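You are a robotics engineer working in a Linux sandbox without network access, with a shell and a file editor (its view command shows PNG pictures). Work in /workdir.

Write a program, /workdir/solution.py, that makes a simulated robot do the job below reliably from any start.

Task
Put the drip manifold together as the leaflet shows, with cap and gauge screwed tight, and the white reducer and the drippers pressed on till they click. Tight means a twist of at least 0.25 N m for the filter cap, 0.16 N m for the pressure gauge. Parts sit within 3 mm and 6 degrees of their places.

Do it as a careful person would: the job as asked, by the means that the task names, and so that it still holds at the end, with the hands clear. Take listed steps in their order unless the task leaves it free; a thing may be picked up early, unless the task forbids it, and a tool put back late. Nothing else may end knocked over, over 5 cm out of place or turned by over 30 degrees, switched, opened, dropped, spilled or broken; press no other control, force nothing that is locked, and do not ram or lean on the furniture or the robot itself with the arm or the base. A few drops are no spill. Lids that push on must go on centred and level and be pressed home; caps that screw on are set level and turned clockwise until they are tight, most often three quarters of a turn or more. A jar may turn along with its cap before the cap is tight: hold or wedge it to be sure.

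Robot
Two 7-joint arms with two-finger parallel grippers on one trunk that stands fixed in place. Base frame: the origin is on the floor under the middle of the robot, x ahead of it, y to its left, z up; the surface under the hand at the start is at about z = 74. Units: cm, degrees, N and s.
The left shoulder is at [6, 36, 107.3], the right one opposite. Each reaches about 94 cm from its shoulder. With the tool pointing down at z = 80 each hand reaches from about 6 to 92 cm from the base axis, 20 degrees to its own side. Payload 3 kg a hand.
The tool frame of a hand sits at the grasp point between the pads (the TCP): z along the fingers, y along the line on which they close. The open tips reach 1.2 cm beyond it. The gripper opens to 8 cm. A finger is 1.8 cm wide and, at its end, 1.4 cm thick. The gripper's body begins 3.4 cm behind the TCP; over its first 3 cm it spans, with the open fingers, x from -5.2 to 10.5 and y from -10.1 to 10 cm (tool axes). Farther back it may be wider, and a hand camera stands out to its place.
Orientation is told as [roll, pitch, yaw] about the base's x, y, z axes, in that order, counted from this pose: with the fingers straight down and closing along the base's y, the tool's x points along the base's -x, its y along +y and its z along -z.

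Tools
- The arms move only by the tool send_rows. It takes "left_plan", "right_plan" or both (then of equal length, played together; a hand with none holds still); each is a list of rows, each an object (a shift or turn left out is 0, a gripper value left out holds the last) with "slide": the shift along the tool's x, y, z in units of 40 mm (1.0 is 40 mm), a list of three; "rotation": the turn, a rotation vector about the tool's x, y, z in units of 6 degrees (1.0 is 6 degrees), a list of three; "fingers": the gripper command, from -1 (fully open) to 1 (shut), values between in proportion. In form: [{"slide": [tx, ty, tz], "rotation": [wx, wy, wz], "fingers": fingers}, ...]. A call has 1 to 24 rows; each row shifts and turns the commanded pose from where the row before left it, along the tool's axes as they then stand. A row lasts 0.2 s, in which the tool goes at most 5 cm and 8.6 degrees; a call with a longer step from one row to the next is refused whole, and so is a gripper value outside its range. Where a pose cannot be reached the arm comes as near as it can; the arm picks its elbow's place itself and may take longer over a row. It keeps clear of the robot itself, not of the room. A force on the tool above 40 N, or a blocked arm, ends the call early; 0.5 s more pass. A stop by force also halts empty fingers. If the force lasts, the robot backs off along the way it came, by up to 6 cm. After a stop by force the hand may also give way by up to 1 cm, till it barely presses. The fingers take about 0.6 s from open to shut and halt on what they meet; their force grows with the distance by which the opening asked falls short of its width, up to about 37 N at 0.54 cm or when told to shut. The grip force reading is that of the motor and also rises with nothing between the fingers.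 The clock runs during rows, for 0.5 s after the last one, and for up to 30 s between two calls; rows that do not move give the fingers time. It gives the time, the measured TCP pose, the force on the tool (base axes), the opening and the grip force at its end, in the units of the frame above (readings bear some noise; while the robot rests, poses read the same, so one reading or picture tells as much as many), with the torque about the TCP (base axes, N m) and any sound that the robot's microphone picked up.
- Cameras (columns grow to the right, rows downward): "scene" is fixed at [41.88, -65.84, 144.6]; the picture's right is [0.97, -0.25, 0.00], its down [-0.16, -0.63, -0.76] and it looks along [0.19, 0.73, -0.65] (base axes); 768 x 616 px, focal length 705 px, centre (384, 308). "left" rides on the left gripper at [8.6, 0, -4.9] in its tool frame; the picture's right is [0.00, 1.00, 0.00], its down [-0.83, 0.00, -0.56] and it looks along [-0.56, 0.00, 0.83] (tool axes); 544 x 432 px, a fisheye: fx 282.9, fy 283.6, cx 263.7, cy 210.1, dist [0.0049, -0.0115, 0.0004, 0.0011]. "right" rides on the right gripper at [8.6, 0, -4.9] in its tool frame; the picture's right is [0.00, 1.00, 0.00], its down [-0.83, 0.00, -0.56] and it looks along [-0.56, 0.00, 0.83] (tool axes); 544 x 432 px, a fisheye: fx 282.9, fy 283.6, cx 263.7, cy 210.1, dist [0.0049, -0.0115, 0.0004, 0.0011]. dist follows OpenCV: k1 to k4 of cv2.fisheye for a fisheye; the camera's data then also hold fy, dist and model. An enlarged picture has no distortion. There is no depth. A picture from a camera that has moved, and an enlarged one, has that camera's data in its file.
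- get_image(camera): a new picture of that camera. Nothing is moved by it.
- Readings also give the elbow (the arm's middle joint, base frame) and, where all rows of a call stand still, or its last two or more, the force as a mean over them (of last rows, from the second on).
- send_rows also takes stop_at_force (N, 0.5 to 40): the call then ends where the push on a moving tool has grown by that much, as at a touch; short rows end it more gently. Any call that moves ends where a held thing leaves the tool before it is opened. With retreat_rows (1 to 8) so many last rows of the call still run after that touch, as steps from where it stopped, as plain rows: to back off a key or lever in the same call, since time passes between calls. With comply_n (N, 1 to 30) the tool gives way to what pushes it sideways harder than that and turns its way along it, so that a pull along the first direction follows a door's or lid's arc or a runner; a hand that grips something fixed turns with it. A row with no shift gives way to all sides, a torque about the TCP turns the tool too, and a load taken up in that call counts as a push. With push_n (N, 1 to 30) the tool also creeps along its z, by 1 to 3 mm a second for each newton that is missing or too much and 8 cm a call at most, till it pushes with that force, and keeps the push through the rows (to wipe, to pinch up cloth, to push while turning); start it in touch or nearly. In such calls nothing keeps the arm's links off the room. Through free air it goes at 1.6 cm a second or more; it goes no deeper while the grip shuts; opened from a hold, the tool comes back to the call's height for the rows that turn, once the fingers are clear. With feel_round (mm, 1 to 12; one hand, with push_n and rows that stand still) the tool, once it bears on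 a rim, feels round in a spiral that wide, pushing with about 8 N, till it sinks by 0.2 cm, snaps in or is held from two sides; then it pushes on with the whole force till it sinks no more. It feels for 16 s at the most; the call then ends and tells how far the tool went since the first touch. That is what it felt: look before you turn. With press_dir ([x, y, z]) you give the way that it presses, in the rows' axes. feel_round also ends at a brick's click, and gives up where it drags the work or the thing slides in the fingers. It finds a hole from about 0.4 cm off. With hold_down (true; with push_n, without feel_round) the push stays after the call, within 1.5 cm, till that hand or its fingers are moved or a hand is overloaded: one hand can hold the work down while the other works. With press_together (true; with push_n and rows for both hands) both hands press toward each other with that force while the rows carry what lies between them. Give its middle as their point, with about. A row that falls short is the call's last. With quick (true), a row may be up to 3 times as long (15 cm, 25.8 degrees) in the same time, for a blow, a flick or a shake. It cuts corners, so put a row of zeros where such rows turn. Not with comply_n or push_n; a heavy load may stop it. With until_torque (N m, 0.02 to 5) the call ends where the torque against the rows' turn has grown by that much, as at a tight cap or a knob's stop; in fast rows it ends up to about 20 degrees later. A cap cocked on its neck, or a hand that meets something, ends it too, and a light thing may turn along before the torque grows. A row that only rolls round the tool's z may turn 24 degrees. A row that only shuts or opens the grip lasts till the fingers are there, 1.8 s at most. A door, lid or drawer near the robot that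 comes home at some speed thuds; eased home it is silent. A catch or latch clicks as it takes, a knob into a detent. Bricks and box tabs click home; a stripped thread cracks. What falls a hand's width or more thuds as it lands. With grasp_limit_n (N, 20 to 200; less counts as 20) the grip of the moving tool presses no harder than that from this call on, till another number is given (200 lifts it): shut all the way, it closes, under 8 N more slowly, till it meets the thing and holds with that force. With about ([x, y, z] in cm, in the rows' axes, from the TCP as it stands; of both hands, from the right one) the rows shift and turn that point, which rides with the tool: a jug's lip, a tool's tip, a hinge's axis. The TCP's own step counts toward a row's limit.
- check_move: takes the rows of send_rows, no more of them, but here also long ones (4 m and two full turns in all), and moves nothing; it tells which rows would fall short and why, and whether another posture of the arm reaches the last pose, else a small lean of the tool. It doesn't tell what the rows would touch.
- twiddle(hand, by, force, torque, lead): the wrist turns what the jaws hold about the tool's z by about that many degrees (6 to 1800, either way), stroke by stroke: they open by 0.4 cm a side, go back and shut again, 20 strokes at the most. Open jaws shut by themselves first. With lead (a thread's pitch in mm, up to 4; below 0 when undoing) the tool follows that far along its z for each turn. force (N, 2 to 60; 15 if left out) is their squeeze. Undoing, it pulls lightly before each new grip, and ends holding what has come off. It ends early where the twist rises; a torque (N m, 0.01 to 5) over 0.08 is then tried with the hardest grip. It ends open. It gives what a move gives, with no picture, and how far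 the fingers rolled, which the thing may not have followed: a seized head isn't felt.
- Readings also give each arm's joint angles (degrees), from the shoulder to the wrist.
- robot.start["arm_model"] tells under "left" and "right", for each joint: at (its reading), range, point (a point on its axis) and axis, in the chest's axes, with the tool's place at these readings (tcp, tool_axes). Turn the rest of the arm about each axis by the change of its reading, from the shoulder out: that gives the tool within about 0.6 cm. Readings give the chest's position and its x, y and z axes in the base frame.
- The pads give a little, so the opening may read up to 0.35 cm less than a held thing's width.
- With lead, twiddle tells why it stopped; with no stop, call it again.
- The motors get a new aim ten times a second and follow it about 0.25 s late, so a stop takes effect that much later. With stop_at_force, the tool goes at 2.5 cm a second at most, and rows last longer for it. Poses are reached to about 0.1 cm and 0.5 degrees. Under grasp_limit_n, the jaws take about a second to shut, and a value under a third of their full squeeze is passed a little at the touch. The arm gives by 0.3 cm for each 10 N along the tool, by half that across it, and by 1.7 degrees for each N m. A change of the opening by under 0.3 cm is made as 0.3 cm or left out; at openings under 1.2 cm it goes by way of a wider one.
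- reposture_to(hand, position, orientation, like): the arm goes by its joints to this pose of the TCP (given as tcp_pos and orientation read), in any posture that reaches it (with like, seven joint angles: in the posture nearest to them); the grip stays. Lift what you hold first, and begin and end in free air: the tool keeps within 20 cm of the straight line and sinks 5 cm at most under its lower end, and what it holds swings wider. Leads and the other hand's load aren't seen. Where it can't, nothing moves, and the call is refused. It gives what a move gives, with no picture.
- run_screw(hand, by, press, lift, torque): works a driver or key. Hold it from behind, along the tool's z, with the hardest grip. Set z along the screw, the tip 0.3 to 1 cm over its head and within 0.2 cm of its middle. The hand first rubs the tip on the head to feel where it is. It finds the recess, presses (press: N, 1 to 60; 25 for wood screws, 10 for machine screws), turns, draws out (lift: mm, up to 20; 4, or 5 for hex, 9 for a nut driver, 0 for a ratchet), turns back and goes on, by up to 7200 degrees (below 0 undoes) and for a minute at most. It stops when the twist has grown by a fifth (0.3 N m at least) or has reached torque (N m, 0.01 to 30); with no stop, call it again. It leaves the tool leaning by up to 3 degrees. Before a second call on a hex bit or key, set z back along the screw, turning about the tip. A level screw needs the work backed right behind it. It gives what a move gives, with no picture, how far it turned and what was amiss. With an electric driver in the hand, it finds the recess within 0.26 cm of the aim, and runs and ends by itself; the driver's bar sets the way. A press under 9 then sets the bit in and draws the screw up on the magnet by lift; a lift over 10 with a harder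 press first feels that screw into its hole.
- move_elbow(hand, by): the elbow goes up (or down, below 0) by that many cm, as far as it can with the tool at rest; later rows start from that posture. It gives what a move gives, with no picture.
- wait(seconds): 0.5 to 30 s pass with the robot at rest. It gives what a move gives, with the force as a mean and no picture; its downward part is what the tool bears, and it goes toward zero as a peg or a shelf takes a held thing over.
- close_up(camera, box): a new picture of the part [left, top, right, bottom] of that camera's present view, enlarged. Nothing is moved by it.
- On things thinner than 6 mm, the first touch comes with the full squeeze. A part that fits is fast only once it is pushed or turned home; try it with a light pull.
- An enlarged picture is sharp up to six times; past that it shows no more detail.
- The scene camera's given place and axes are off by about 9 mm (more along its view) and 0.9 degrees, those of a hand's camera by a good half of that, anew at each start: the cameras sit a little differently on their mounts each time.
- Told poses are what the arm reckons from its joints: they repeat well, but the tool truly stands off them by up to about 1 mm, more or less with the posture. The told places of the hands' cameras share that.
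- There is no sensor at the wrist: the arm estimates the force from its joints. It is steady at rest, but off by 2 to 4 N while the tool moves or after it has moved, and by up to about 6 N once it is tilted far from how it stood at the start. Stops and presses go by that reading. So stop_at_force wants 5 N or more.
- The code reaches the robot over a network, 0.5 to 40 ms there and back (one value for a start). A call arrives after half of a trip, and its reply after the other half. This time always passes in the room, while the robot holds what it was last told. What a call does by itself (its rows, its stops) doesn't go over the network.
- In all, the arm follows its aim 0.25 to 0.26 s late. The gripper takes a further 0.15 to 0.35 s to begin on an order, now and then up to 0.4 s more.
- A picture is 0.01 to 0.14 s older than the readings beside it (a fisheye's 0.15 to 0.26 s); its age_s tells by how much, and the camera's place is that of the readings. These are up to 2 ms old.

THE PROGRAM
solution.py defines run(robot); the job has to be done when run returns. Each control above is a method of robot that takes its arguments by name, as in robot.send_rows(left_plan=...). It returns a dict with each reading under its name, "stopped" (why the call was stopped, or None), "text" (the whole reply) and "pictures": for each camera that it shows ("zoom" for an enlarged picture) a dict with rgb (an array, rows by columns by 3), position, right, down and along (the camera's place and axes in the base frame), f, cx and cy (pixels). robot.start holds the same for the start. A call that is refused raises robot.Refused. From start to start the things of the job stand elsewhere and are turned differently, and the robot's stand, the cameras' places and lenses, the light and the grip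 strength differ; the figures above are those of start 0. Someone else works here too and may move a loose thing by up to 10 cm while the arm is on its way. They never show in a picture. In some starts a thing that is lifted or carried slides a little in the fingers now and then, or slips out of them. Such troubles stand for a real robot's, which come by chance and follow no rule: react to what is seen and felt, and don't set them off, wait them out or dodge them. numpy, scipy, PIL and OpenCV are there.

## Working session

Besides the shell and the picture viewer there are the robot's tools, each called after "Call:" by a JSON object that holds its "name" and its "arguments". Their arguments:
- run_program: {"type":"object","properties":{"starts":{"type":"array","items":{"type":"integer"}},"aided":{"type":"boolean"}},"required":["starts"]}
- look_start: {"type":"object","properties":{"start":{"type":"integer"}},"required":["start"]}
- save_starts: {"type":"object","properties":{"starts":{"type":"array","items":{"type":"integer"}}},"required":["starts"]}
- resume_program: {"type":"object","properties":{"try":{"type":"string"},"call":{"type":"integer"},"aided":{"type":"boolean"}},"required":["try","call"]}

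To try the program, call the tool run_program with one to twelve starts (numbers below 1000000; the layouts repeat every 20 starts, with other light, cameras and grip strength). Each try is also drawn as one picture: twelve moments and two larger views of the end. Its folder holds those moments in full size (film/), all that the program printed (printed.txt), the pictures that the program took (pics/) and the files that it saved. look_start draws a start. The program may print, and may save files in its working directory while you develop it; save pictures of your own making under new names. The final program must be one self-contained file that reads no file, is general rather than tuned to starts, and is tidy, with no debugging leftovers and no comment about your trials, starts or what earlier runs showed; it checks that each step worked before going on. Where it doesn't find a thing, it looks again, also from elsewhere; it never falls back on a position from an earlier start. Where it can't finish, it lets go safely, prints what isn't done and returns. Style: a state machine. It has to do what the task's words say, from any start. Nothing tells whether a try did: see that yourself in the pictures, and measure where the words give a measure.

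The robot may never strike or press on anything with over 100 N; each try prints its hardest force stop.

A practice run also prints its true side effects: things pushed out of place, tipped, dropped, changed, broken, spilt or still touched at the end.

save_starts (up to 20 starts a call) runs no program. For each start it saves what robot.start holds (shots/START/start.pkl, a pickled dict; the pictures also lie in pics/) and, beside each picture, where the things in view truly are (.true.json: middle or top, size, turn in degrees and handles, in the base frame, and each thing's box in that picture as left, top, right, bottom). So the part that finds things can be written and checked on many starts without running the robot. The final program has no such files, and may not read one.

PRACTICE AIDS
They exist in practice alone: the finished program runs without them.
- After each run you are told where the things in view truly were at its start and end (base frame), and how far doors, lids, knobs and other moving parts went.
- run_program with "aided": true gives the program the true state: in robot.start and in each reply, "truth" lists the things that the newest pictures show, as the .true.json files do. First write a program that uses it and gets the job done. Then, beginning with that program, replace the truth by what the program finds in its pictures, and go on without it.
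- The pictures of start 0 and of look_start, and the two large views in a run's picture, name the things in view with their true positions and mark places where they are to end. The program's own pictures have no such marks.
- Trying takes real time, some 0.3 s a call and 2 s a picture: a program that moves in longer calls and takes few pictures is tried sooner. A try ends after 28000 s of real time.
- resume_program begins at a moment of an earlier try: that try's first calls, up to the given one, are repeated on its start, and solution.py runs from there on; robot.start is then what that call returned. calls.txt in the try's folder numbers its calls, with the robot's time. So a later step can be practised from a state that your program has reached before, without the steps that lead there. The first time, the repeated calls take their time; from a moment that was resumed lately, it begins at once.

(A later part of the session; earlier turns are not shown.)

Call:
{"name": "run_program", "arguments": {"starts": [441,425,434,465,440,426,438,455,459,432,467,424], "aided": true}}

```text
start 441: the program ran to its end; ended at 1529 s after 648 calls; force stops 0; side effects: dm dripper4 on the floor; picture: runs/042_start441/film.png
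truly, at the start (base frame, cm): mesh filter middle [78.6, 23.2, 77.0], turned 140.0 degrees; rubber seal middle [58.0, 37.2, 76.2], turned -90.0 degrees; filter cap middle [67.4, 40.5, 75.9], turned 146.0 degrees; pressure gauge middle [50.0, -1.5, 75.6], turned 36.0 degrees; pressure reducer middle [55.8, 18.5, 75.5], turned -153.0 degrees; dripper middle [75.5, 11.8, 75.1], turned 11.0 degrees; dripper middle [62.0, 20.3, 75.0], turned -106.0 degrees; dripper middle [78.0, -13.5, 75.0], turned -38.0 degrees; dripper middle [71.0, -22.9, 75.0], turned -114.0 degrees; dripper middle [58.8, -0.5, 75.0], turned -115.0 degrees; dripper middle [78.4, -33.3, 75.0], turned 162.0 degrees
truly, at the end (base frame, cm): mesh filter middle [53.1, 15.1, 77.0], turned 136.0 degrees; rubber seal middle [58.0, 37.2, 76.2], turned -90.0 degrees; filter cap middle [69.0, 17.0, 82.8], turned -136.0 degrees; pressure gauge middle [69.0, 10.8, 81.0], turned -10.0 degrees; pressure reducer middle [69.0, 23.0, 82.5], turned 115.0 degrees; dripper middle [108.0, 72.9, 75.0], turned 0.0 degrees; dripper middle [71.2, 5.4, 80.6], turned 80.0 degrees; dripper middle [78.0, -13.5, 75.0], turned -38.0 degrees; dripper middle [71.0, -22.9, 75.0], turned -114.0 degrees; dripper middle [78.4, -33.3, 75.0], turned 162.0 degrees
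138 the cap resists with 0.36 N m
274 the gauge resists with 0.32 N m
377 DROP 31 red OK 70s sb0.0 true [array([-3.73,  9.83,  2.73])] found [(0.89, array([-3.62,  9.71,  2.56]), -0.04)]
436 DROP 40 red OK 49s sb0.0 true [array([-8.83,  4.53,  1.53]), array([-48.4 , -93.78, -72.97])] found [(0.9, array([-8.73,  4.44,  1.51]), -0.03)]
491 DROP 49 red OK 49s sb0.0 true [array([-14.23,  -4.17,   1.53]), array([-48.4 , -93.78, -72.97])] found [(0.9, array([-14.2 ,  -4.19,   1.59]), -0.05)]
719 DROP 70 red OK 60s sb0.0 true [array([0.01, 1.8 , 5.45]), array([-48.54, -93.62, -72.95])] found [(0.87, array([0.04, 1.78, 5.43]), -0.02)]
787 DROP 79 red OK 58s sb0.0 true [array([12.82,  7.38,  1.05]), array([-48.54, -93.62, -72.95])] found [(0.99, array([12.78,  7.35,  1.07]), -0.0)]
851 DROP 88 red OK 53s sb0.0 true [array([0.11, 0.2 , 5.45]), array([-48.54, -93.62, -72.95])] found [(0.89, array([0.16, 0.11, 5.47]), -0.0)]
908 DROP 97 red OK 50s sb0.0 true [array([-6.03, 15.13,  1.23]), array([-48.4 , -93.78, -72.97])] found [(0.95, array([-6.04, 15.09,  1.23]), -0.38)]
1010 DROP 106 red OK 95s sb0.0 true [array([ 6.74, 17.39,  1.05]), array([-48.54, -93.62, -72.95])] found [(0.98, array([ 6.77, 17.44,  1.08]), -0.01)]
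1217 DROP 115 red OK 201s sb1.5 true [array([12.04, 18.99,  1.05]), array([-48.54, -93.62, -72.95])] found [(0.81, array([12.03, 18.96,  1.09]), -0.01)]
1326 DROP 136 red OK 96s sb1.0 true [array([-1.59, -2.19,  5.45]), array([-48.54, -93.62, -72.95])] found [(0.9, array([-1.54, -2.25,  5.44]), -0.01)]
1383 DROP 154 red OK 49s sb0.0 true [array([-1.  , -9.69,  1.05]), array([-48.54, -93.62, -72.95])] found [(0.99, array([-1.01, -9.7 ,  1.12]), -0.01)]
1430 DROP 163 red OK 38s sb0.0 true [array([-31.7 ,  52.86,   1.05]), array([-48.54, -93.62, -72.95])] found [(0.99, array([-31.66,  52.73,   1.08]), 0.01)]
1507 DROP 172 red OK 67s sb0.0 true [array([6.41, 1.29, 1.05]), array([-48.54, -93.62, -72.95])] found [(0.95, array([6.51, 1.25, 1.04]), 0.0)]
1515 trouble in FINISH: the red dripper slipped out of the fingers
1519 trouble in FINISH: the red dripper slipped out of the fingers
1529 Not fitted: red dripper, green dripper, green dripper, yellow dripper, yellow dripper, filter, seal
robot 1529 s, real 4440 s, cpu 724 s, 181 pics

start 425: the program ran to its end; ended at 1564 s after 771 calls; force stops 0; side effects: dm dripper2 on the floor; picture: runs/042_start425/film.png
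truly, at the start (base frame, cm): mesh filter middle [81.5, 36.7, 77.0], turned 148.0 degrees; rubber seal middle [68.0, 27.2, 76.2], turned -90.0 degrees; filter cap middle [57.2, 13.1, 75.9], turned -104.0 degrees; pressure gauge middle [70.2, -8.1, 75.6], turned -85.0 degrees; pressure reducer middle [81.8, 18.6, 75.5], turned -113.0 degrees; dripper middle [65.2, -2.4, 75.0], turned -10.0 degrees; dripper middle [51.9, -16.4, 75.0], turned -7.0 degrees; dripper middle [86.4, -12.3, 75.0], turned -175.0 degrees; dripper middle [60.1, 1.6, 75.0], turned 79.0 degrees; dripper middle [64.3, -21.5, 75.0], turned -124.0 degrees; dripper middle [82.3, -20.1, 75.0], turned 44.0 degrees
truly, at the end (base frame, cm): mesh filter middle [81.5, 36.7, 77.0], turned 148.0 degrees; rubber seal middle [68.0, 27.2, 76.2], turned -90.0 degrees; filter cap middle [79.0, 7.0, 82.8], turned -32.0 degrees; pressure gauge middle [79.0, 0.8, 81.0], turned 7.0 degrees; pressure reducer middle [79.0, 13.0, 82.5], turned -69.0 degrees; dripper middle [76.8, -8.8, 80.6], turned 48.0 degrees; dripper middle [81.2, -4.6, 80.6], turned 56.0 degrees; dripper middle [81.2, -13.0, 80.6], turned 32.0 degrees; dripper middle [59.0, -5.6, 75.0], turned -90.0 degrees; dripper middle [82.3, -20.1, 75.0], turned 44.0 degrees
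148 the cap resists with 0.81 N m
408 the gauge resists with 0.24 N m
1051 DROP 88 gre OK 61s sb0.0 true [array([-6.27,  8.26,  1.01])] found [(0.96, array([-6.19,  8.15,  1.04]), -0.01)]
1108 DROP 97 gre OK 46s sb0.0 true [array([-18.73,  -0.36,   1.  ])] found [(1.0, array([-18.74,  -0.37,   1.03]), 0.0)]
1158 DROP 106 gre OK 39s sb0.0 true [array([  4.57, -22.86,   1.  ])] found [(0.98, array([  4.7 , -22.87,   0.99]), -0.01)]
1227 DROP 115 gre OK 62s sb0.0 true [array([-0.17,  0.55,  5.41])] found [(0.85, array([-0.09,  0.46,  5.45]), 0.02)]
1274 DROP 124 gre OK 41s sb0.0 true [array([-15.08,  -9.44,   1.01])] found [(0.95, array([-15.03,  -9.5 ,   1.05]), -0.01)]
1324 DROP 133 gre OK 43s sb0.0 true [array([-20.38,  -2.73,   1.01])] found [(0.99, array([-20.38,  -2.74,   1.07]), 0.01)]
1372 DROP 142 gre OK 39s sb0.0 true [array([-19.73,   5.14,   1.  ])] found [(0.99, array([-19.75,   5.13,   1.08]), -0.0)]
1454 DROP 151 gre LOST 75s sb4.0 true [array([-57.94,  47.04, -73.  ])] found []
1533 DROP 170 yel OK 45s sb0.0 true [array([-57.94,  47.04, -73.  ]), array([-7.23, -4.56,  1.  ])] found [(0.96, array([-7.16, -4.56,  1.03]), 0.01)]
1564 Not fitted: yellow dripper, yellow dripper, filter, seal
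robot 1564 s, real 3537 s, cpu 270 s, 179 pics

start 434: the program ran to its end; ended at 1184 s after 527 calls; force stops 0; side effects: none; picture: runs/042_start434/film.png
truly, at the start (base frame, cm): mesh filter middle [64.8, 10.0, 77.0], turned 174.0 degrees; rubber seal middle [63.0, 37.2, 76.2], turned -90.0 degrees; filter cap middle [88.8, 44.9, 75.9], turned -175.0 degrees; pressure gauge middle [64.1, 1.0, 75.6], turned -175.0 degrees; pressure reducer middle [48.4, 28.2, 75.5], turned -34.0 degrees; dripper middle [57.6, 18.0, 75.0], turned 118.0 degrees; dripper middle [58.3, 25.3, 75.0], turned -92.0 degrees; dripper middle [55.9, -19.3, 75.0], turned -94.0 degrees; dripper middle [53.8, 10.9, 75.0], turned 12.0 degrees; dripper middle [60.9, -17.3, 75.0], turned -167.0 degrees; dripper middle [89.1, -20.7, 75.0], turned -97.0 degrees
truly, at the end (base frame, cm): mesh filter middle [64.8, 10.0, 77.0], turned 174.0 degrees; rubber seal middle [63.0, 37.2, 76.2], turned -90.0 degrees; filter cap middle [74.0, 17.0, 82.8], turned -91.0 degrees; pressure gauge middle [74.0, 10.8, 81.0], turned 111.0 degrees; pressure reducer middle [74.0, 23.0, 82.5], turned -144.0 degrees; dripper middle [76.2, 5.4, 80.6], turned -40.0 degrees; dripper middle [71.8, 1.2, 80.6], turned -42.0 degrees; dripper middle [82.4, 16.5, 75.0], turned -76.0 degrees; dripper middle [76.2, -3.0, 80.6], turned 40.0 degrees; dripper middle [81.3, 21.7, 75.0], turned 155.0 degrees; dripper middle [88.9, -24.7, 75.0], turned 86.0 degrees
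177 the cap resists with 0.51 N m
322 the gauge resists with 0.64 N m
656 DROP 58 gre OK 38s sb0.0 true [array([ 14.24, -22.2 ,   1.04])] found [(0.96, array([ 14.37, -22.33,   1.  ]), -0.02)]
737 DROP 67 gre OK 74s sb0.0 true [array([6.2 , 6.39, 1.04])] found [(0.96, array([6.35, 6.42, 1.05]), 0.01)]
818 DROP 76 gre OK 74s sb0.0 true [array([14.54, -6.48,  1.36])] found [(0.96, array([14.62, -6.61,  1.18]), 0.41)]
886 DROP 85 gre OK 57s sb0.0 true [array([14.52, -7.8 ,  1.04])] found [(1.0, array([14.68, -7.95,  0.99]), -0.01)]
933 DROP 94 gre OK 39s sb0.0 true [array([ -6.46, -17.23,   3.04])] found [(0.91, array([ -6.41, -17.32,   3.03]), 0.0)]
980 DROP 103 gre OK 40s sb0.0 true [array([-2.59, -2.12,  5.44])] found [(0.74, array([-2.44, -2.12,  5.39]), 0.01)]
1078 DROP 112 gre LOST 92s sb5.0 true [array([ 8.39, 15.3 ,  1.04])] found [(0.9, array([ 8.47, 15.24,  1.  ]), -0.01)]
1151 DROP 123 yel LOST 17s sb4.0 true [array([ 7.29, 20.43,  1.06])] found [(0.96, array([ 7.33, 20.37,  1.09]), 0.01)]
1184 Not fitted: filter, seal
robot 1184 s, real 3909 s, cpu 629 s, 129 pics

start 465: the program ran to its end; ended at 1404 s after 663 calls; force stops 0; side effects: dm dripper2 on the floor; picture: runs/042_start465/film.png
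truly, at the start (base frame, cm): mesh filter middle [81.5, 36.7, 77.0], turned 148.0 degrees; rubber seal middle [68.0, 27.2, 76.2], turned -90.0 degrees; filter cap middle [57.2, 13.1, 75.9], turned -104.0 degrees; pressure gauge middle [70.2, -8.1, 75.6], turned -85.0 degrees; pressure reducer middle [81.8, 18.6, 75.5], turned -113.0 degrees; dripper middle [65.2, -2.4, 75.0], turned -10.0 degrees; dripper middle [51.9, -16.4, 75.0], turned -7.0 degrees; dripper middle [86.4, -12.3, 75.0], turned -175.0 degrees; dripper middle [60.1, 1.6, 75.0], turned 79.0 degrees; dripper middle [64.3, -21.5, 75.0], turned -124.0 degrees; dripper middle [82.3, -20.1, 75.0], turned 44.0 degrees
truly, at the end (base frame, cm): mesh filter middle [81.5, 36.7, 77.0], turned 148.0 degrees; rubber seal middle [68.0, 27.2, 76.2], turned -90.0 degrees; filter cap middle [79.0, 7.0, 82.8], turned -30.0 degrees; pressure gauge middle [79.0, 0.8, 81.0], turned -3.0 degrees; pressure reducer middle [79.0, 13.0, 82.5], turned -70.0 degrees; dripper middle [81.2, -4.6, 80.6], turned 58.0 degrees; dripper middle [76.8, -8.8, 80.6], turned 35.0 degrees; dripper middle [81.2, -13.0, 80.6], turned 32.0 degrees; dripper middle [83.7, 5.3, 76.2], turned 6.0 degrees; dripper middle [80.6, -19.1, 75.0], turned -117.0 degrees
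146 the cap resists with 0.51 N m
371 the gauge resists with 0.31 N m
881 DROP 67 gre LOST 80s sb4.0 true [array([-50.97, -17.51, -72.99])] found []
956 DROP 86 yel OK 37s sb0.0 true [array([-50.89, -17.69, -72.98]), array([-29.49,  19.37,   1.02])] found [(0.98, array([-29.58,  19.45,   1.  ]), -0.01)]
1000 DROP 95 yel OK 37s sb0.0 true [array([-50.89, -17.69, -72.98]), array([-37.27, -25.55,   1.02])] found [(0.99, array([-37.27, -25.64,   0.99]), -0.0)]
1047 DROP 104 yel OK 39s sb0.0 true [array([-50.97, -17.51, -72.99]), array([-11.35,  14.17,   1.01])] found [(0.96, array([-11.37,  14.17,   1.  ]), 0.01)]
1123 DROP 113 yel OK 65s sb0.0 true [array([-50.89, -17.69, -72.98]), array([-3.76,  9.93,  2.22])] found [(0.91, array([-3.68,  9.96,  2.07]), -0.01)]
1395 DROP 122 yel LOST 265s sb4.2 true [array([-50.97, -17.51, -72.99]), array([ 4.65, 14.06,  2.21])] found []
1404 Not fitted: filter, seal
robot 1404 s, real 3559 s, cpu 336 s, 170 pics

start 440: the program ran to its end; ended at 1409 s after 661 calls; force stops 1, the hardest at 40 N; side effects: none; picture: runs/042_start440/film.png
truly, at the start (base frame, cm): mesh filter middle [77.0, 27.6, 77.0], turned -164.0 degrees; rubber seal middle [63.0, 37.2, 76.2], turned -90.0 degrees; filter cap middle [65.3, 5.8, 75.9], turned -45.0 degrees; pressure gauge middle [59.9, 18.5, 75.6], turned -138.0 degrees; pressure reducer middle [50.8, 41.8, 75.5], turned -111.0 degrees; dripper middle [72.3, -31.8, 75.0], turned -36.0 degrees; dripper middle [56.6, -9.3, 75.0], turned 48.0 degrees; dripper middle [76.0, -17.9, 75.0], turned 52.0 degrees; dripper middle [76.6, -22.6, 75.0], turned -125.0 degrees; dripper middle [68.1, -8.1, 75.0], turned -122.0 degrees; dripper middle [63.7, -10.8, 75.0], turned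 -42.0 degrees
truly, at the end (base frame, cm): mesh filter middle [77.0, 27.6, 77.0], turned -164.0 degrees; rubber seal middle [63.0, 37.2, 76.2], turned -90.0 degrees; filter cap middle [74.0, 17.0, 82.8], turned -145.0 degrees; pressure gauge middle [74.0, 10.8, 81.0], turned 177.0 degrees; pressure reducer middle [74.0, 23.0, 82.5], turned 142.0 degrees; dripper middle [71.8, 1.2, 80.6], turned 52.0 degrees; dripper middle [76.2, 5.4, 80.6], turned -52.0 degrees; dripper middle [112.9, -35.6, 75.0], turned -28.0 degrees; dripper middle [76.2, -3.0, 80.6], turned 27.0 degrees; dripper middle [66.5, -8.5, 75.0], turned -117.0 degrees; dripper middle [68.6, -7.7, 75.0], turned -153.0 degrees
168 the cap resists with 0.41 N m
314 the gauge resists with 0.33 N m
948 DROP 91 gre OK 70s sb1.0 true [array([-0.88,  2.37,  5.45])] found [(0.8, array([-0.71,  2.41,  5.43]), 0.01)]
1007 DROP 100 gre OK 49s sb0.0 true [array([-0.28, -4.91,  5.42])] found [(0.84, array([-0.18, -4.93,  5.32]), -0.03)]
1100 DROP 109 gre LOST 86s sb4.0 true [array([ 38.87, -36.79,   1.05])] found []
1197 DROP 128 yel OK 40s sb0.0 true [array([ 38.85, -36.9 ,   1.02]), array([-9.37,  0.61,  1.02])] found [(0.97, array([-9.32,  0.58,  1.03]), -0.01)]
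1401 DROP 137 yel LOST 195s sb5.0 true [array([ 38.85, -36.9 ,   1.02]), array([-2.79, -9.7 ,  1.02])] found []
1409 Not fitted: filter, seal
robot 1409 s, real 3367 s, cpu 247 s, 163 pics

start 426: the program ran to its end; ended at 1572 s after 653 calls; force stops 0; side effects: none; picture: runs/042_start426/film.png
truly, at the start (base frame, cm): mesh filter middle [77.8, 41.2, 77.0], turned 71.0 degrees; rubber seal middle [63.0, 32.2, 76.2], turned -90.0 degrees; filter cap middle [53.1, 21.6, 75.9], turned -172.0 degrees; pressure gauge middle [51.8, 46.6, 75.6], turned 114.0 degrees; pressure reducer middle [57.9, 13.7, 75.5], turned -93.0 degrees; dripper middle [65.8, 18.0, 75.0], turned 87.0 degrees; dripper middle [76.7, -36.1, 75.0], turned 166.0 degrees; dripper middle [61.5, -3.5, 75.0], turned -97.0 degrees; dripper middle [47.2, -7.2, 75.0], turned 122.0 degrees; dripper middle [58.7, -28.1, 75.0], turned -122.0 degrees; dripper middle [63.8, -11.9, 75.0], turned -31.0 degrees
truly, at the end (base frame, cm): mesh filter middle [77.8, 41.2, 77.0], turned 71.0 degrees; rubber seal middle [63.0, 32.2, 76.2], turned -90.0 degrees; filter cap middle [74.0, 12.0, 82.8], turned -96.0 degrees; pressure gauge middle [74.0, 5.8, 81.0], turned -162.0 degrees; pressure reducer middle [74.0, 18.0, 82.5], turned -140.0 degrees; dripper middle [71.8, -3.8, 80.6], turned 55.0 degrees; dripper middle [76.2, 0.4, 80.6], turned -43.0 degrees; dripper middle [50.0, -6.3, 75.0], turned 38.0 degrees; dripper middle [76.2, -8.0, 80.6], turned 37.0 degrees; dripper middle [58.7, -28.1, 75.0], turned -122.0 degrees; dripper middle [56.8, -22.5, 75.0], turned 76.0 degrees
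142 the cap resists with 0.57 N m
415 the gauge resists with 0.30 N m
558 DROP 51 red OK 55s sb0.0 true [array([-10.2 ,  -3.26,   1.56])] found [(0.9, array([-10.25,  -3.23,   1.57]), -0.03)]
728 DROP 60 red OK 160s sb1.0 true [array([9.71, 1.78, 1.56])] found [(0.74, array([9.73, 1.73, 1.51]), -0.04)]
792 DROP 78 red OK 55s sb0.0 true [array([  4.67, -11.1 ,   1.56])] found [(0.85, array([  4.66, -11.07,   1.49]), -0.03)]
1113 DROP 114 gre OK 39s sb0.0 true [array([-20.74,   0.09,   1.01])] found [(1.0, array([-20.77,   0.07,   0.99]), -0.02)]
1177 DROP 123 gre OK 53s sb0.0 true [array([ 6.25, -7.93,  1.01])] found [(0.96, array([ 6.28, -7.85,  1.03]), -0.02)]
1240 DROP 132 gre OK 55s sb0.0 true [array([-0.6 , -1.29,  5.46])] found [(0.82, array([-0.71, -1.22,  5.48]), -0.01)]
1348 DROP 141 gre OK 102s sb0.0 true [array([9.63, 6.68, 1.06])] found [(0.98, array([9.68, 6.66, 1.07]), -0.0)]
1537 DROP 150 gre OK 177s sb1.0 true [array([6.66, 2.27, 1.01])] found [(1.0, array([6.57, 2.33, 0.97]), 0.02)]
1572 Not fitted: green dripper, yellow dripper, yellow dripper, filter, seal
robot 1572 s, real 4774 s, cpu 1010 s, 168 pics

start 438: the program ran to its end; ended at 1560 s after 684 calls; force stops 0; side effects: none; picture: runs/042_start438/film.png
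truly, at the start (base frame, cm): mesh filter middle [71.5, 19.9, 77.0], turned 45.0 degrees; rubber seal middle [58.0, 22.2, 76.2], turned -90.0 degrees; filter cap middle [65.2, 45.5, 75.9], turned -108.0 degrees; pressure gauge middle [58.8, 0.5, 75.6], turned 147.0 degrees; pressure reducer middle [54.1, 30.2, 75.5], turned 67.0 degrees; dripper middle [54.3, -8.0, 75.0], turned -4.0 degrees; dripper middle [82.2, -28.5, 75.0], turned 108.0 degrees; dripper middle [49.2, -23.4, 75.0], turned 66.0 degrees; dripper middle [75.3, -14.9, 75.0], turned -72.0 degrees; dripper middle [59.9, -15.1, 75.0], turned -31.0 degrees; dripper middle [59.1, -46.5, 75.0], turned -57.0 degrees
truly, at the end (base frame, cm): mesh filter middle [71.5, 19.9, 77.0], turned 45.0 degrees; rubber seal middle [58.0, 22.2, 76.2], turned -90.0 degrees; filter cap middle [69.0, 2.0, 82.8], turned -41.0 degrees; pressure gauge middle [69.0, -4.2, 81.0], turned -65.0 degrees; pressure reducer middle [69.0, 8.0, 82.5], turned -41.0 degrees; dripper middle [71.2, -9.6, 80.6], turned 83.0 degrees; dripper middle [66.8, -13.8, 80.6], turned -54.0 degrees; dripper middle [71.2, -18.0, 80.6], turned 34.0 degrees; dripper middle [69.7, -7.0, 79.2], turned 8.0 degrees; dripper middle [59.9, -15.1, 75.0], turned -31.0 degrees; dripper middle [53.0, -6.1, 75.0], turned 90.0 degrees
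138 the cap resists with 0.70 N m
282 the gauge resists with 0.34 N m
787 DROP 55 gre OK 230s sb2.0 true [array([11.05, 12.38,  1.  ])] found [(0.99, array([10.98, 12.36,  1.  ]), -0.01)]
868 DROP 76 gre OK 70s sb0.0 true [array([10.55,  6.68,  1.  ])] found [(0.99, array([10.47,  6.68,  1.02]), 0.02)]
931 DROP 85 gre OK 51s sb0.0 true [array([-1.06, -2.51,  5.4 ])] found [(0.92, array([-1.  , -2.44,  5.4 ]), -0.01)]
981 DROP 94 gre OK 42s sb0.0 true [array([ 8.24, -8.71,  1.  ])] found [(1.0, array([ 8.22, -8.66,  0.97]), 0.01)]
1031 DROP 103 gre OK 43s sb0.0 true [array([-45.16,  -3.3 ,   1.  ])] found [(0.91, array([-45.27,  -3.18,   1.  ]), -0.02)]
1094 DROP 112 gre OK 51s sb0.0 true [array([ 6.02, -1.91,  1.23])] found []
1166 DROP 122 gre OK 60s sb0.0 true [array([-0.16,  1.39,  5.4 ])] found [(0.81, array([-0.04,  1.54,  5.37]), 0.02)]
1213 DROP 131 gre OK 40s sb0.0 true [array([-11.25,  18.09,   1.  ])] found [(0.99, array([-11.3 ,  18.15,   1.01]), 0.0)]
1265 DROP 140 gre OK 46s sb0.0 true [array([-6.36, 17.4 ,  1.23])] found [(0.93, array([-6.33, 17.38,  1.12]), -0.1)]
1486 DROP 149 gre LOST 213s sb6.0 true [array([0.73, 6.8 , 5.23])] found []
1560 Not fitted: yellow dripper, yellow dripper, filter, seal
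robot 1560 s, real 4731 s, cpu 969 s, 188 pics

start 455: the program ran to its end; ended at 1206 s after 581 calls; force stops 0; side effects: dm dripper2 on the floor; picture: runs/042_start455/film.png
truly, at the start (base frame, cm): mesh filter middle [81.3, 28.2, 77.0], turned 34.0 degrees; rubber seal middle [68.0, 22.2, 76.2], turned -90.0 degrees; filter cap middle [82.6, 17.2, 75.9], turned 15.0 degrees; pressure gauge middle [63.0, -1.8, 75.6], turned -130.0 degrees; pressure reducer middle [76.9, 37.7, 75.5], turned 140.0 degrees; dripper middle [77.6, -41.6, 75.0], turned -127.0 degrees; dripper middle [62.1, -8.7, 75.0], turned -12.0 degrees; dripper middle [93.6, -42.3, 75.0], turned 112.0 degrees; dripper middle [66.4, -19.4, 75.0], turned 57.0 degrees; dripper middle [68.9, -36.1, 75.0], turned -27.0 degrees; dripper middle [54.4, -37.4, 75.0], turned -153.0 degrees; leaflet middle [96.6, -15.4, 87.3], turned -103.0 degrees
truly, at the end (base frame, cm): mesh filter middle [81.3, 28.2, 77.0], turned 34.0 degrees; rubber seal middle [68.0, 22.2, 76.2], turned -90.0 degrees; filter cap middle [79.0, 2.0, 82.8], turned 110.0 degrees; pressure gauge middle [79.0, -4.2, 81.0], turned 8.0 degrees; pressure reducer middle [79.0, 8.0, 82.5], turned -136.0 degrees; dripper middle [76.8, -13.8, 80.6], turned 43.0 degrees; dripper middle [81.2, -9.6, 80.6], turned 55.0 degrees; dripper middle [81.2, -18.0, 80.6], turned 98.0 degrees; dripper middle [68.9, -36.1, 75.0], turned -27.0 degrees; dripper middle [85.4, 0.9, 75.0], turned -3.0 degrees
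248 the cap resists with 0.47 N m
388 the gauge resists with 0.29 N m
946 DROP 88 gre OK 39s sb0.0 true [array([-18.06,   2.98,   1.02])] found [(1.0, array([-18.  ,   2.86,   1.  ]), 0.03)]
1027 DROP 97 gre LOST 74s sb4.0 true [array([-62.39, -16.02, -73.  ])] found []
1100 DROP 116 yel OK 39s sb0.0 true [array([-62.35, -16.12, -72.98]), array([-13.26,  -1.32,   1.02])] found [(0.98, array([-13.18,  -1.4 ,   1.05]), 0.01)]
1147 DROP 125 yel OK 39s sb0.0 true [array([-62.39, -16.02, -73.  ]), array([-8.84, 24.72,  1.  ])] found [(0.95, array([-8.77, 24.71,  1.01]), -0.01)]
1172 DROP 134 yel LOST 17s sb4.0 true [array([-62.39, -16.02, -73.  ]), array([ 6.35, 14.7 ,  1.  ])] found [(1.0, array([ 6.43, 14.74,  0.98]), 0.01)]
1206 Not fitted: filter, seal
robot 1206 s, real 3638 s, cpu 455 s, 140 pics

start 459: the program ran to its end; ended at 1571 s after 701 calls; force stops 0; side effects: dm dripper0 on the floor; picture: runs/042_start459/film.png
truly, at the start (base frame, cm): mesh filter middle [75.4, 5.3, 77.0], turned -72.0 degrees; rubber seal middle [58.0, 17.2, 76.2], turned -90.0 degrees; filter cap middle [40.2, 13.5, 75.9], turned -104.0 degrees; pressure gauge middle [56.2, -14.5, 75.6], turned 30.0 degrees; pressure reducer middle [51.5, -7.7, 75.5], turned -102.0 degrees; dripper middle [61.9, -12.8, 75.0], turned 176.0 degrees; dripper middle [43.3, -22.5, 75.0], turned 32.0 degrees; dripper middle [46.2, -38.4, 75.0], turned -116.0 degrees; dripper middle [77.2, -12.6, 75.0], turned -134.0 degrees; dripper middle [52.5, -37.9, 75.0], turned 80.0 degrees; dripper middle [52.6, -21.8, 75.0], turned 3.0 degrees
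truly, at the end (base frame, cm): mesh filter middle [75.4, 5.3, 77.0], turned -72.0 degrees; rubber seal middle [58.0, 17.2, 76.2], turned -90.0 degrees; filter cap middle [69.0, -3.0, 82.8], turned -41.0 degrees; pressure gauge middle [69.0, -9.2, 81.0], turned 165.0 degrees; pressure reducer middle [69.0, 3.0, 82.5], turned -44.0 degrees; dripper middle [71.2, -14.6, 80.6], turned 63.0 degrees; dripper middle [100.1, 59.8, 75.0], turned 149.0 degrees; dripper middle [77.2, -12.6, 75.0], turned -134.0 degrees; dripper middle [52.5, -37.9, 75.0], turned 80.0 degrees; dripper middle [53.1, -6.2, 75.0], turned -91.0 degrees
141 the cap resists with 0.41 N m
301 the gauge resists with 0.37 N m
534 DROP 48 red OK 65s sb0.0 true [array([-4.14, 22.07,  2.23])] found [(0.89, array([-4.18, 21.92,  2.  ]), -0.01)]
593 DROP 57 red OK 51s sb0.0 true [array([-8.29,  7.8 ,  1.02])] found [(0.98, array([-8.48,  7.87,  1.03]), -0.0)]
650 DROP 66 red OK 47s sb0.0 true [array([-14.26,   4.98,   1.03])] found [(0.97, array([-14.4 ,   5.04,   0.98]), -0.02)]
704 DROP 75 red OK 42s sb0.0 true [array([-1.11, 43.26,  1.03])] found [(0.96, array([-1.22, 43.17,  1.09]), 0.01)]
895 DROP 84 red OK 180s sb1.0 true [array([12.56, 20.45,  1.03])] found [(1.0, array([12.41, 20.4 ,  1.11]), -0.0)]
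951 DROP 102 red OK 45s sb0.0 true [array([-3.14, -9.41,  1.02])] found [(0.93, array([-3.29, -9.32,  1.09]), 0.02)]
1040 DROP 111 red LOST 81s sb4.0 true [array([ 36.68,  28.87, -72.98])] found []
1118 DROP 130 gre OK 39s sb0.0 true [array([ 36.68,  28.87, -72.98]), array([-7.22, -3.7 ,  1.02])] found [(1.0, array([-7.37, -3.65,  1.03]), 0.0)]
1203 DROP 139 gre OK 77s sb0.0 true [array([ 36.57,  29.12, -72.97]), array([10.47, 23.35,  1.03])] found [(0.79, array([10.29, 23.44,  1.03]), -0.01)]
1255 DROP 148 gre OK 45s sb0.0 true [array([ 36.57,  29.12, -72.97]), array([-8.36,  2.17,  1.03])] found [(1.0, array([-8.57,  2.16,  1.05]), -0.01)]
1282 DROP 157 gre LOST 18s sb4.0 true [array([ 36.57,  29.12, -72.97]), array([31.23, 78.63,  1.03])] found [(0.97, array([31.05, 78.56,  1.1 ]), -0.01)]
1380 DROP 166 yel OK 40s sb0.0 true [array([ 36.57,  29.12, -72.97]), array([-8.53, 25.37,  1.03])] found [(0.92, array([-8.51, 25.39,  1.1 ]), 0.02)]
1436 DROP 175 yel OK 47s sb0.0 true [array([ 36.57,  29.12, -72.97]), array([ 0.34, -2.94,  5.43])] found [(0.78, array([ 0.31, -2.92,  5.42]), 0.0)]
1481 DROP 184 yel OK 39s sb0.0 true [array([ 36.68,  28.87, -72.98]), array([10.97, -5.75,  1.02])] found [(0.94, array([10.83, -5.56,  1.04]), 0.01)]
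1537 DROP 193 yel OK 50s sb0.0 true [array([ 36.68,  28.87, -72.98]), array([13.12, 10.24,  1.12])] found [(0.95, array([12.81, 10.27,  1.12]), 0.05)]
1571 Not fitted: yellow dripper, yellow dripper, filter, seal
robot 1571 s, real 3860 s, cpu 397 s, 202 pics

start 432: the program ran to its end; ended at 1599 s after 702 calls; force stops 0; side effects: dm dripper2 on the floor; picture: runs/042_start432/film.png
truly, at the start (base frame, cm): mesh filter middle [49.0, 8.8, 77.0], turned -2.0 degrees; rubber seal middle [58.0, 27.2, 76.2], turned -90.0 degrees; filter cap middle [83.3, 29.3, 75.9], turned -96.0 degrees; pressure gauge middle [52.9, 36.8, 75.6], turned -176.0 degrees; pressure reducer middle [64.7, 42.2, 75.5], turned -80.0 degrees; dripper middle [59.7, -9.0, 75.0], turned -154.0 degrees; dripper middle [58.5, -23.9, 75.0], turned 23.0 degrees; dripper middle [47.0, -21.8, 75.0], turned 60.0 degrees; dripper middle [53.9, -34.9, 75.0], turned -96.0 degrees; dripper middle [52.2, -9.6, 75.0], turned -99.0 degrees; dripper middle [82.8, -37.2, 75.0], turned 157.0 degrees; leaflet middle [89.3, -9.5, 87.3], turned -103.0 degrees
truly, at the end (base frame, cm): mesh filter middle [49.0, 8.8, 77.0], turned -2.0 degrees; rubber seal middle [58.0, 27.2, 76.2], turned -90.0 degrees; filter cap middle [69.0, 7.0, 82.8], turned -26.0 degrees; pressure gauge middle [69.0, 0.8, 81.0], turned 140.0 degrees; pressure reducer middle [69.0, 13.0, 82.5], turned -1.0 degrees; dripper middle [71.2, -4.6, 80.6], turned -132.0 degrees; dripper middle [99.4, 40.7, 75.0], turned 58.0 degrees; dripper middle [53.0, -6.0, 75.0], turned -120.0 degrees; dripper middle [32.4, -12.4, 75.0], turned 9.0 degrees; dripper middle [82.8, -37.2, 75.0], turned 157.0 degrees
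[(0.92, array([-32.98,   8.69,   1.5 ]), -0.06)]
659 DROP 70 red OK 56s sb0.0 true [array([ 7.24, -4.97,  1.04]), array([-79.92, -96.01, -72.96])] found [(0.96, array([ 7.42, -4.97,  1.03]), -0.0)]
739 DROP 79 red OK 71s sb0.0 true [array([-0.16,  0.72,  5.44]), array([-79.92, -96.01, -72.96])] found [(0.8, array([-0.05,  0.73,  5.4 ]), -0.0)]
765 DROP 88 red LOST 18s sb4.0 true [array([30.32, 49.54,  1.04]), array([-79.92, -96.01, -72.96])] found [(1.0, array([30.28, 49.68,  1.02]), 0.03)]
859 DROP 97 gre OK 41s sb0.0 true [array([-79.92, -96.01, -72.96]), array([-10.56,   7.72,   1.04])] found [(0.98, array([-10.43,   7.66,   0.97]), -0.0)]
918 DROP 106 gre OK 53s sb0.0 true [array([-80.2 , -95.77, -72.96]), array([-18.16,  15.93,   1.04])] found [(0.84, array([-18.07,  15.94,   0.97]), -0.01)]
1008 DROP 115 gre OK 81s sb0.0 true [array([-79.92, -96.01, -72.96]), array([ 4.54, 14.43,  2.24])] found [(0.65, array([ 4.81, 14.48,  1.92]), 0.01)]
1057 DROP 124 gre OK 41s sb0.0 true [array([-80.2 , -95.77, -72.96]), array([-14.41,  -1.78,   1.04])] found [(0.98, array([-14.37,  -1.81,   1.02]), 0.0)]
1110 DROP 133 gre OK 43s sb0.0 true [array([-80.2 , -95.77, -72.96]), array([10.77, 24.84,  1.04])] found [(0.96, array([10.79, 24.84,  0.97]), 0.0)]
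1191 DROP 142 gre OK 73s sb0.0 true [array([-80.2 , -95.77, -72.96]), array([-2.47, 12.19,  2.24])] found [(0.82, array([-2.19, 11.91,  1.97]), -0.01)]
1248 DROP 151 gre OK 48s sb0.0 true [array([-79.92, -96.01, -72.96]), array([-0.15, -8.98,  1.14])] found [(0.91, array([-0.07, -9.12,  1.08]), 0.03)]
1309 DROP 160 gre OK 55s sb0.0 true [array([-79.92, -96.01, -72.96]), array([9.94, 2.33, 1.04])] found [(0.98, array([9.97, 2.28, 0.99]), -0.03)]
1361 DROP 169 gre OK 41s sb0.0 true [array([-79.92, -96.01, -72.96]), array([ 6.94, -1.77,  1.04])] found [(0.96, array([ 7.09, -1.92,  1.03]), 0.03)]
1440 DROP 178 gre OK 71s sb0.0 true [array([-79.92, -96.01, -72.96]), array([ 3.34, 13.13,  2.24])] found [(0.85, array([ 3.32, 13.18,  1.99]), 0.06)]
1492 DROP 187 gre OK 41s sb0.0 true [array([-80.2 , -95.77, -72.96]), array([-10.51,  -1.39,   1.04])] found [(0.99, array([-10.45,  -1.44,   1.03]), -0.01)]
1573 DROP 196 gre OK 74s sb0.0 true [array([-80.2 , -95.77, -72.96]), array([0.41, 4.98, 5.44])] found [(0.86, array([0.33, 4.81, 5.36]), -0.02), (0.69, array([3.03, 8.57, 1.9 ]), 0.01)]
1599 Not fitted: green dripper, green dripper, yellow dripper, yellow dripper, filter, seal
robot 1599 s, real 4412 s, cpu 829 s, 205 pics

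start 467: the program ran to its end; ended at 1552 s after 672 calls; force stops 0; side effects: none; picture: runs/042_start467/film.png
truly, at the start (base frame, cm): mesh filter middle [54.3, 2.7, 77.0], turned -126.0 degrees; rubber seal middle [58.0, 22.2, 76.2], turned -90.0 degrees; filter cap middle [86.3, 20.2, 75.9], turned 73.0 degrees; pressure gauge middle [68.3, 16.9, 75.6], turned -2.0 degrees; pressure reducer middle [41.7, 25.1, 75.5], turned -91.0 degrees; dripper middle [76.4, -4.9, 75.0], turned 86.0 degrees; dripper middle [45.5, -9.5, 75.0], turned -22.0 degrees; dripper middle [71.8, -38.6, 75.0], turned -22.0 degrees; dripper middle [58.2, -35.1, 75.0], turned -33.0 degrees; dripper middle [74.8, -24.3, 75.0], turned -90.0 degrees; dripper middle [68.0, -23.0, 75.0], turned 45.0 degrees
truly, at the end (base frame, cm): mesh filter middle [54.3, 2.7, 77.0], turned -126.0 degrees; rubber seal middle [58.0, 22.2, 76.2], turned -90.0 degrees; filter cap middle [69.0, 2.0, 82.8], turned 144.0 degrees; pressure gauge middle [69.0, -4.2, 81.0], turned -84.0 degrees; pressure reducer middle [69.0, 8.0, 82.5], turned -40.0 degrees; dripper middle [106.0, -38.0, 75.0], turned -40.0 degrees; dripper middle [71.2, -9.6, 80.6], turned 66.0 degrees; dripper middle [71.2, -39.3, 75.0], turned -129.0 degrees; dripper middle [58.2, -35.1, 75.0], turned -33.0 degrees; dripper middle [74.3, -28.3, 75.0], turned -96.0 degrees; dripper middle [67.8, -23.1, 75.0], turned -133.0 degrees
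192 the cap resists with 0.58 N m
328 the gauge resists with 0.31 N m
575 DROP 43 red OK 64s sb0.0 true [array([11.58,  9.51,  1.06])] found [(0.97, array([11.64,  9.41,  1.07]), 0.01)]
637 DROP 52 red OK 49s sb0.0 true [array([-3.71, 21.12,  2.26])] found [(0.95, array([-3.69, 21.08,  2.12]), 0.0)]
690 DROP 61 red OK 44s sb0.0 true [array([-13.45,   1.38,   1.02])] found [(1.0, array([-13.48,   1.32,   1.  ]), 0.01)]
753 DROP 70 red OK 55s sb0.0 true [array([12.86,  9.17,  1.02])] found [(0.99, array([12.77,  9.15,  0.99]), 0.0)]
823 DROP 79 red OK 58s sb0.0 true [array([-0.32,  0.62,  5.46])] found [(0.7, array([-0.33,  0.76,  5.47]), 0.01)]
883 DROP 88 red OK 53s sb0.0 true [array([-0.32, -1.48,  5.46])] found [(0.84, array([-0.31, -1.49,  5.45]), 0.02)]
943 DROP 97 red OK 49s sb0.0 true [array([-11.41,  18.13,   1.06])] found [(1.0, array([-11.37,  18.12,   1.05]), 0.02)]
1010 DROP 106 red OK 54s sb0.0 true [array([-0.45,  0.97,  5.42])] found [(0.73, array([-0.44,  0.94,  5.43]), -0.01)]
1077 DROP 115 red OK 59s sb0.0 true [array([-10.31,  25.03,   1.06])] found [(1.0, array([-10.32,  25.04,   1.06]), -0.0)]
1144 DROP 124 red OK 59s sb0.0 true [array([ 6.59, 20.42,  1.06])] found [(1.0, array([ 6.51, 20.53,  1.05]), 0.01)]
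1198 DROP 133 red OK 42s sb0.0 true [array([  8.44, -11.73,   1.02])] found [(0.99, array([  8.46, -11.73,   1.03]), -0.0)]
1315 DROP 142 red OK 105s sb1.0 true [array([ 1.58, -1.88,  5.46])] found [(0.88, array([ 1.51, -1.9 ,  5.45]), 0.0)]
1364 DROP 160 red OK 41s sb0.0 true [array([  4.66, -24.78,   1.06])] found [(0.98, array([  4.65, -24.79,   1.1 ]), -0.01)]
1442 DROP 169 red OK 71s sb0.0 true [array([6.18, 8.62, 1.06])] found [(1.0, array([6.15, 8.58, 1.06]), 0.0)]
1514 DROP 178 red LOST 63s sb4.0 true [array([ 36.96, -24.3 ,   1.06])] found []
1552 Not fitted: green dripper, green dripper, yellow dripper, yellow dripper, filter, seal
robot 1552 s, real 3763 s, cpu 412 s, 191 pics

start 424: the program ran to its end; ended at 1622 s after 737 calls; force stops 0; side effects: none; picture: runs/042_start424/film.png
truly, at the start (base frame, cm): mesh filter middle [81.7, 11.3, 77.0], turned -176.0 degrees; rubber seal middle [63.0, 32.2, 76.2], turned -90.0 degrees; filter cap middle [54.8, 41.0, 75.9], turned -104.0 degrees; pressure gauge middle [62.2, 0.2, 75.6], turned 63.0 degrees; pressure reducer middle [55.9, 19.2, 75.5], turned -8.0 degrees; dripper middle [66.4, 10.9, 75.0], turned -35.0 degrees; dripper middle [50.6, 12.4, 75.0], turned -179.0 degrees; dripper middle [50.6, -20.3, 75.0], turned -24.0 degrees; dripper middle [79.6, -20.6, 75.0], turned 20.0 degrees; dripper middle [56.6, -9.9, 75.0], turned 176.0 degrees; dripper middle [75.7, -31.0, 75.0], turned -91.0 degrees
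truly, at the end (base frame, cm): mesh filter middle [58.5, 9.7, 77.0], turned -173.0 degrees; rubber seal middle [63.0, 32.2, 76.2], turned -90.0 degrees; filter cap middle [74.0, 12.0, 82.8], turned -29.0 degrees; pressure gauge middle [74.0, 5.8, 81.0], turned 24.0 degrees; pressure reducer middle [74.0, 18.0, 82.5], turned -104.0 degrees; dripper middle [71.8, -3.8, 80.6], turned 52.0 degrees; dripper middle [76.2, 0.4, 80.6], turned -42.0 degrees; dripper middle [76.2, -8.0, 80.6], turned 23.0 degrees; dripper middle [63.3, -5.1, 75.0], turned 176.0 degrees; dripper middle [74.1, -5.0, 79.4], turned 169.0 degrees
139 the cap resists with 0.45 N m
287 the gauge resists with 0.44 N m
807 DROP 82 gre OK 54s sb0.0 true [array([10.99, -2.95,  1.05])] found [(0.98, array([10.97, -2.9 ,  1.01]), -0.01)]
983 DROP 91 gre OK 165s sb1.0 true [array([10.69, -2.33,  1.02])] found [(0.99, array([10.65, -2.3 ,  1.  ]), 0.01)]
1046 DROP 109 gre OK 48s sb0.0 true [array([ 7.3 , 18.36,  1.05])] found [(0.86, array([ 7.2 , 18.36,  1.04]), -0.03)]
1094 DROP 118 gre OK 40s sb0.0 true [array([-17.12, -11.22,   1.05])] found [(1.0, array([-17.11, -11.2 ,   1.02]), -0.0)]
1143 DROP 127 gre OK 38s sb0.0 true [array([  6.48, -10.74,   1.05])] found [(0.98, array([  6.52, -10.74,   0.99]), -0.01)]
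1241 DROP 136 gre LOST 89s sb4.5 true [array([ 6.4 , 11.17,  1.02])] found [(1.0, array([ 6.3 , 11.06,  1.03]), 0.0)]
1356 DROP 148 yel OK 53s sb0.0 true [array([-0.51, -1.12,  5.42])] found [(0.77, array([-0.35, -1.22,  5.42]), -0.03)]
1400 DROP 157 yel OK 36s sb0.0 true [array([  4.99, -16.53,   1.02])] found [(0.98, array([  4.92, -16.54,   1.02]), 0.01)]
1613 DROP 166 yel LOST 203s sb4.0 true [array([ 0.19, -1.12,  5.62])] found []
1622 Not fitted: filter, seal
robot 1622 s, real 4582 s, cpu 685 s, 199 pics
```

```bash
cd /workdir && cat lg.sh && ls runs/042_start441 | head -40 && grep -n "" runs/042_start441/log.txt | sed -n 1,10p && wc -l runs/042_start441/log.txt
```

```text
#!/bin/bash
# lg.sh run [width]: compact log
sed 's/ J\[[^]]*\]//' /workdir/runs/$1/log.txt | grep -v '\[pic' | cut -c1-${2:-175}
calls.txt
drop031.pkl
drop040.pkl
drop049.pkl
drop070.pkl
drop079.pkl
drop088.pkl
drop097.pkl
drop106.pkl
drop115.pkl
drop136.pkl
drop154.pkl
drop163.pkl
drop172.pkl
film
film.png
log.txt
pics
printed.txt
shots.pkl
solution.py
1:   [pic 0 left __init__<experiment<run]
2:   [pic 1 right __init__<experiment<run]
3:   0.0 == SURVEY cap
4:   [pic 2 left look<survey<drive]
5:   [pic 3 right look<survey<drive]
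6:   [pic 4 left look<survey<drive]
7:   [pic 5 right look<survey<drive]
8:   [pic 6 left look<survey<drive]
9:   [pic 7 right look<survey<drive]
10:  10.7 == CALIBRATE cap
870 runs/042_start441/log.txt
```

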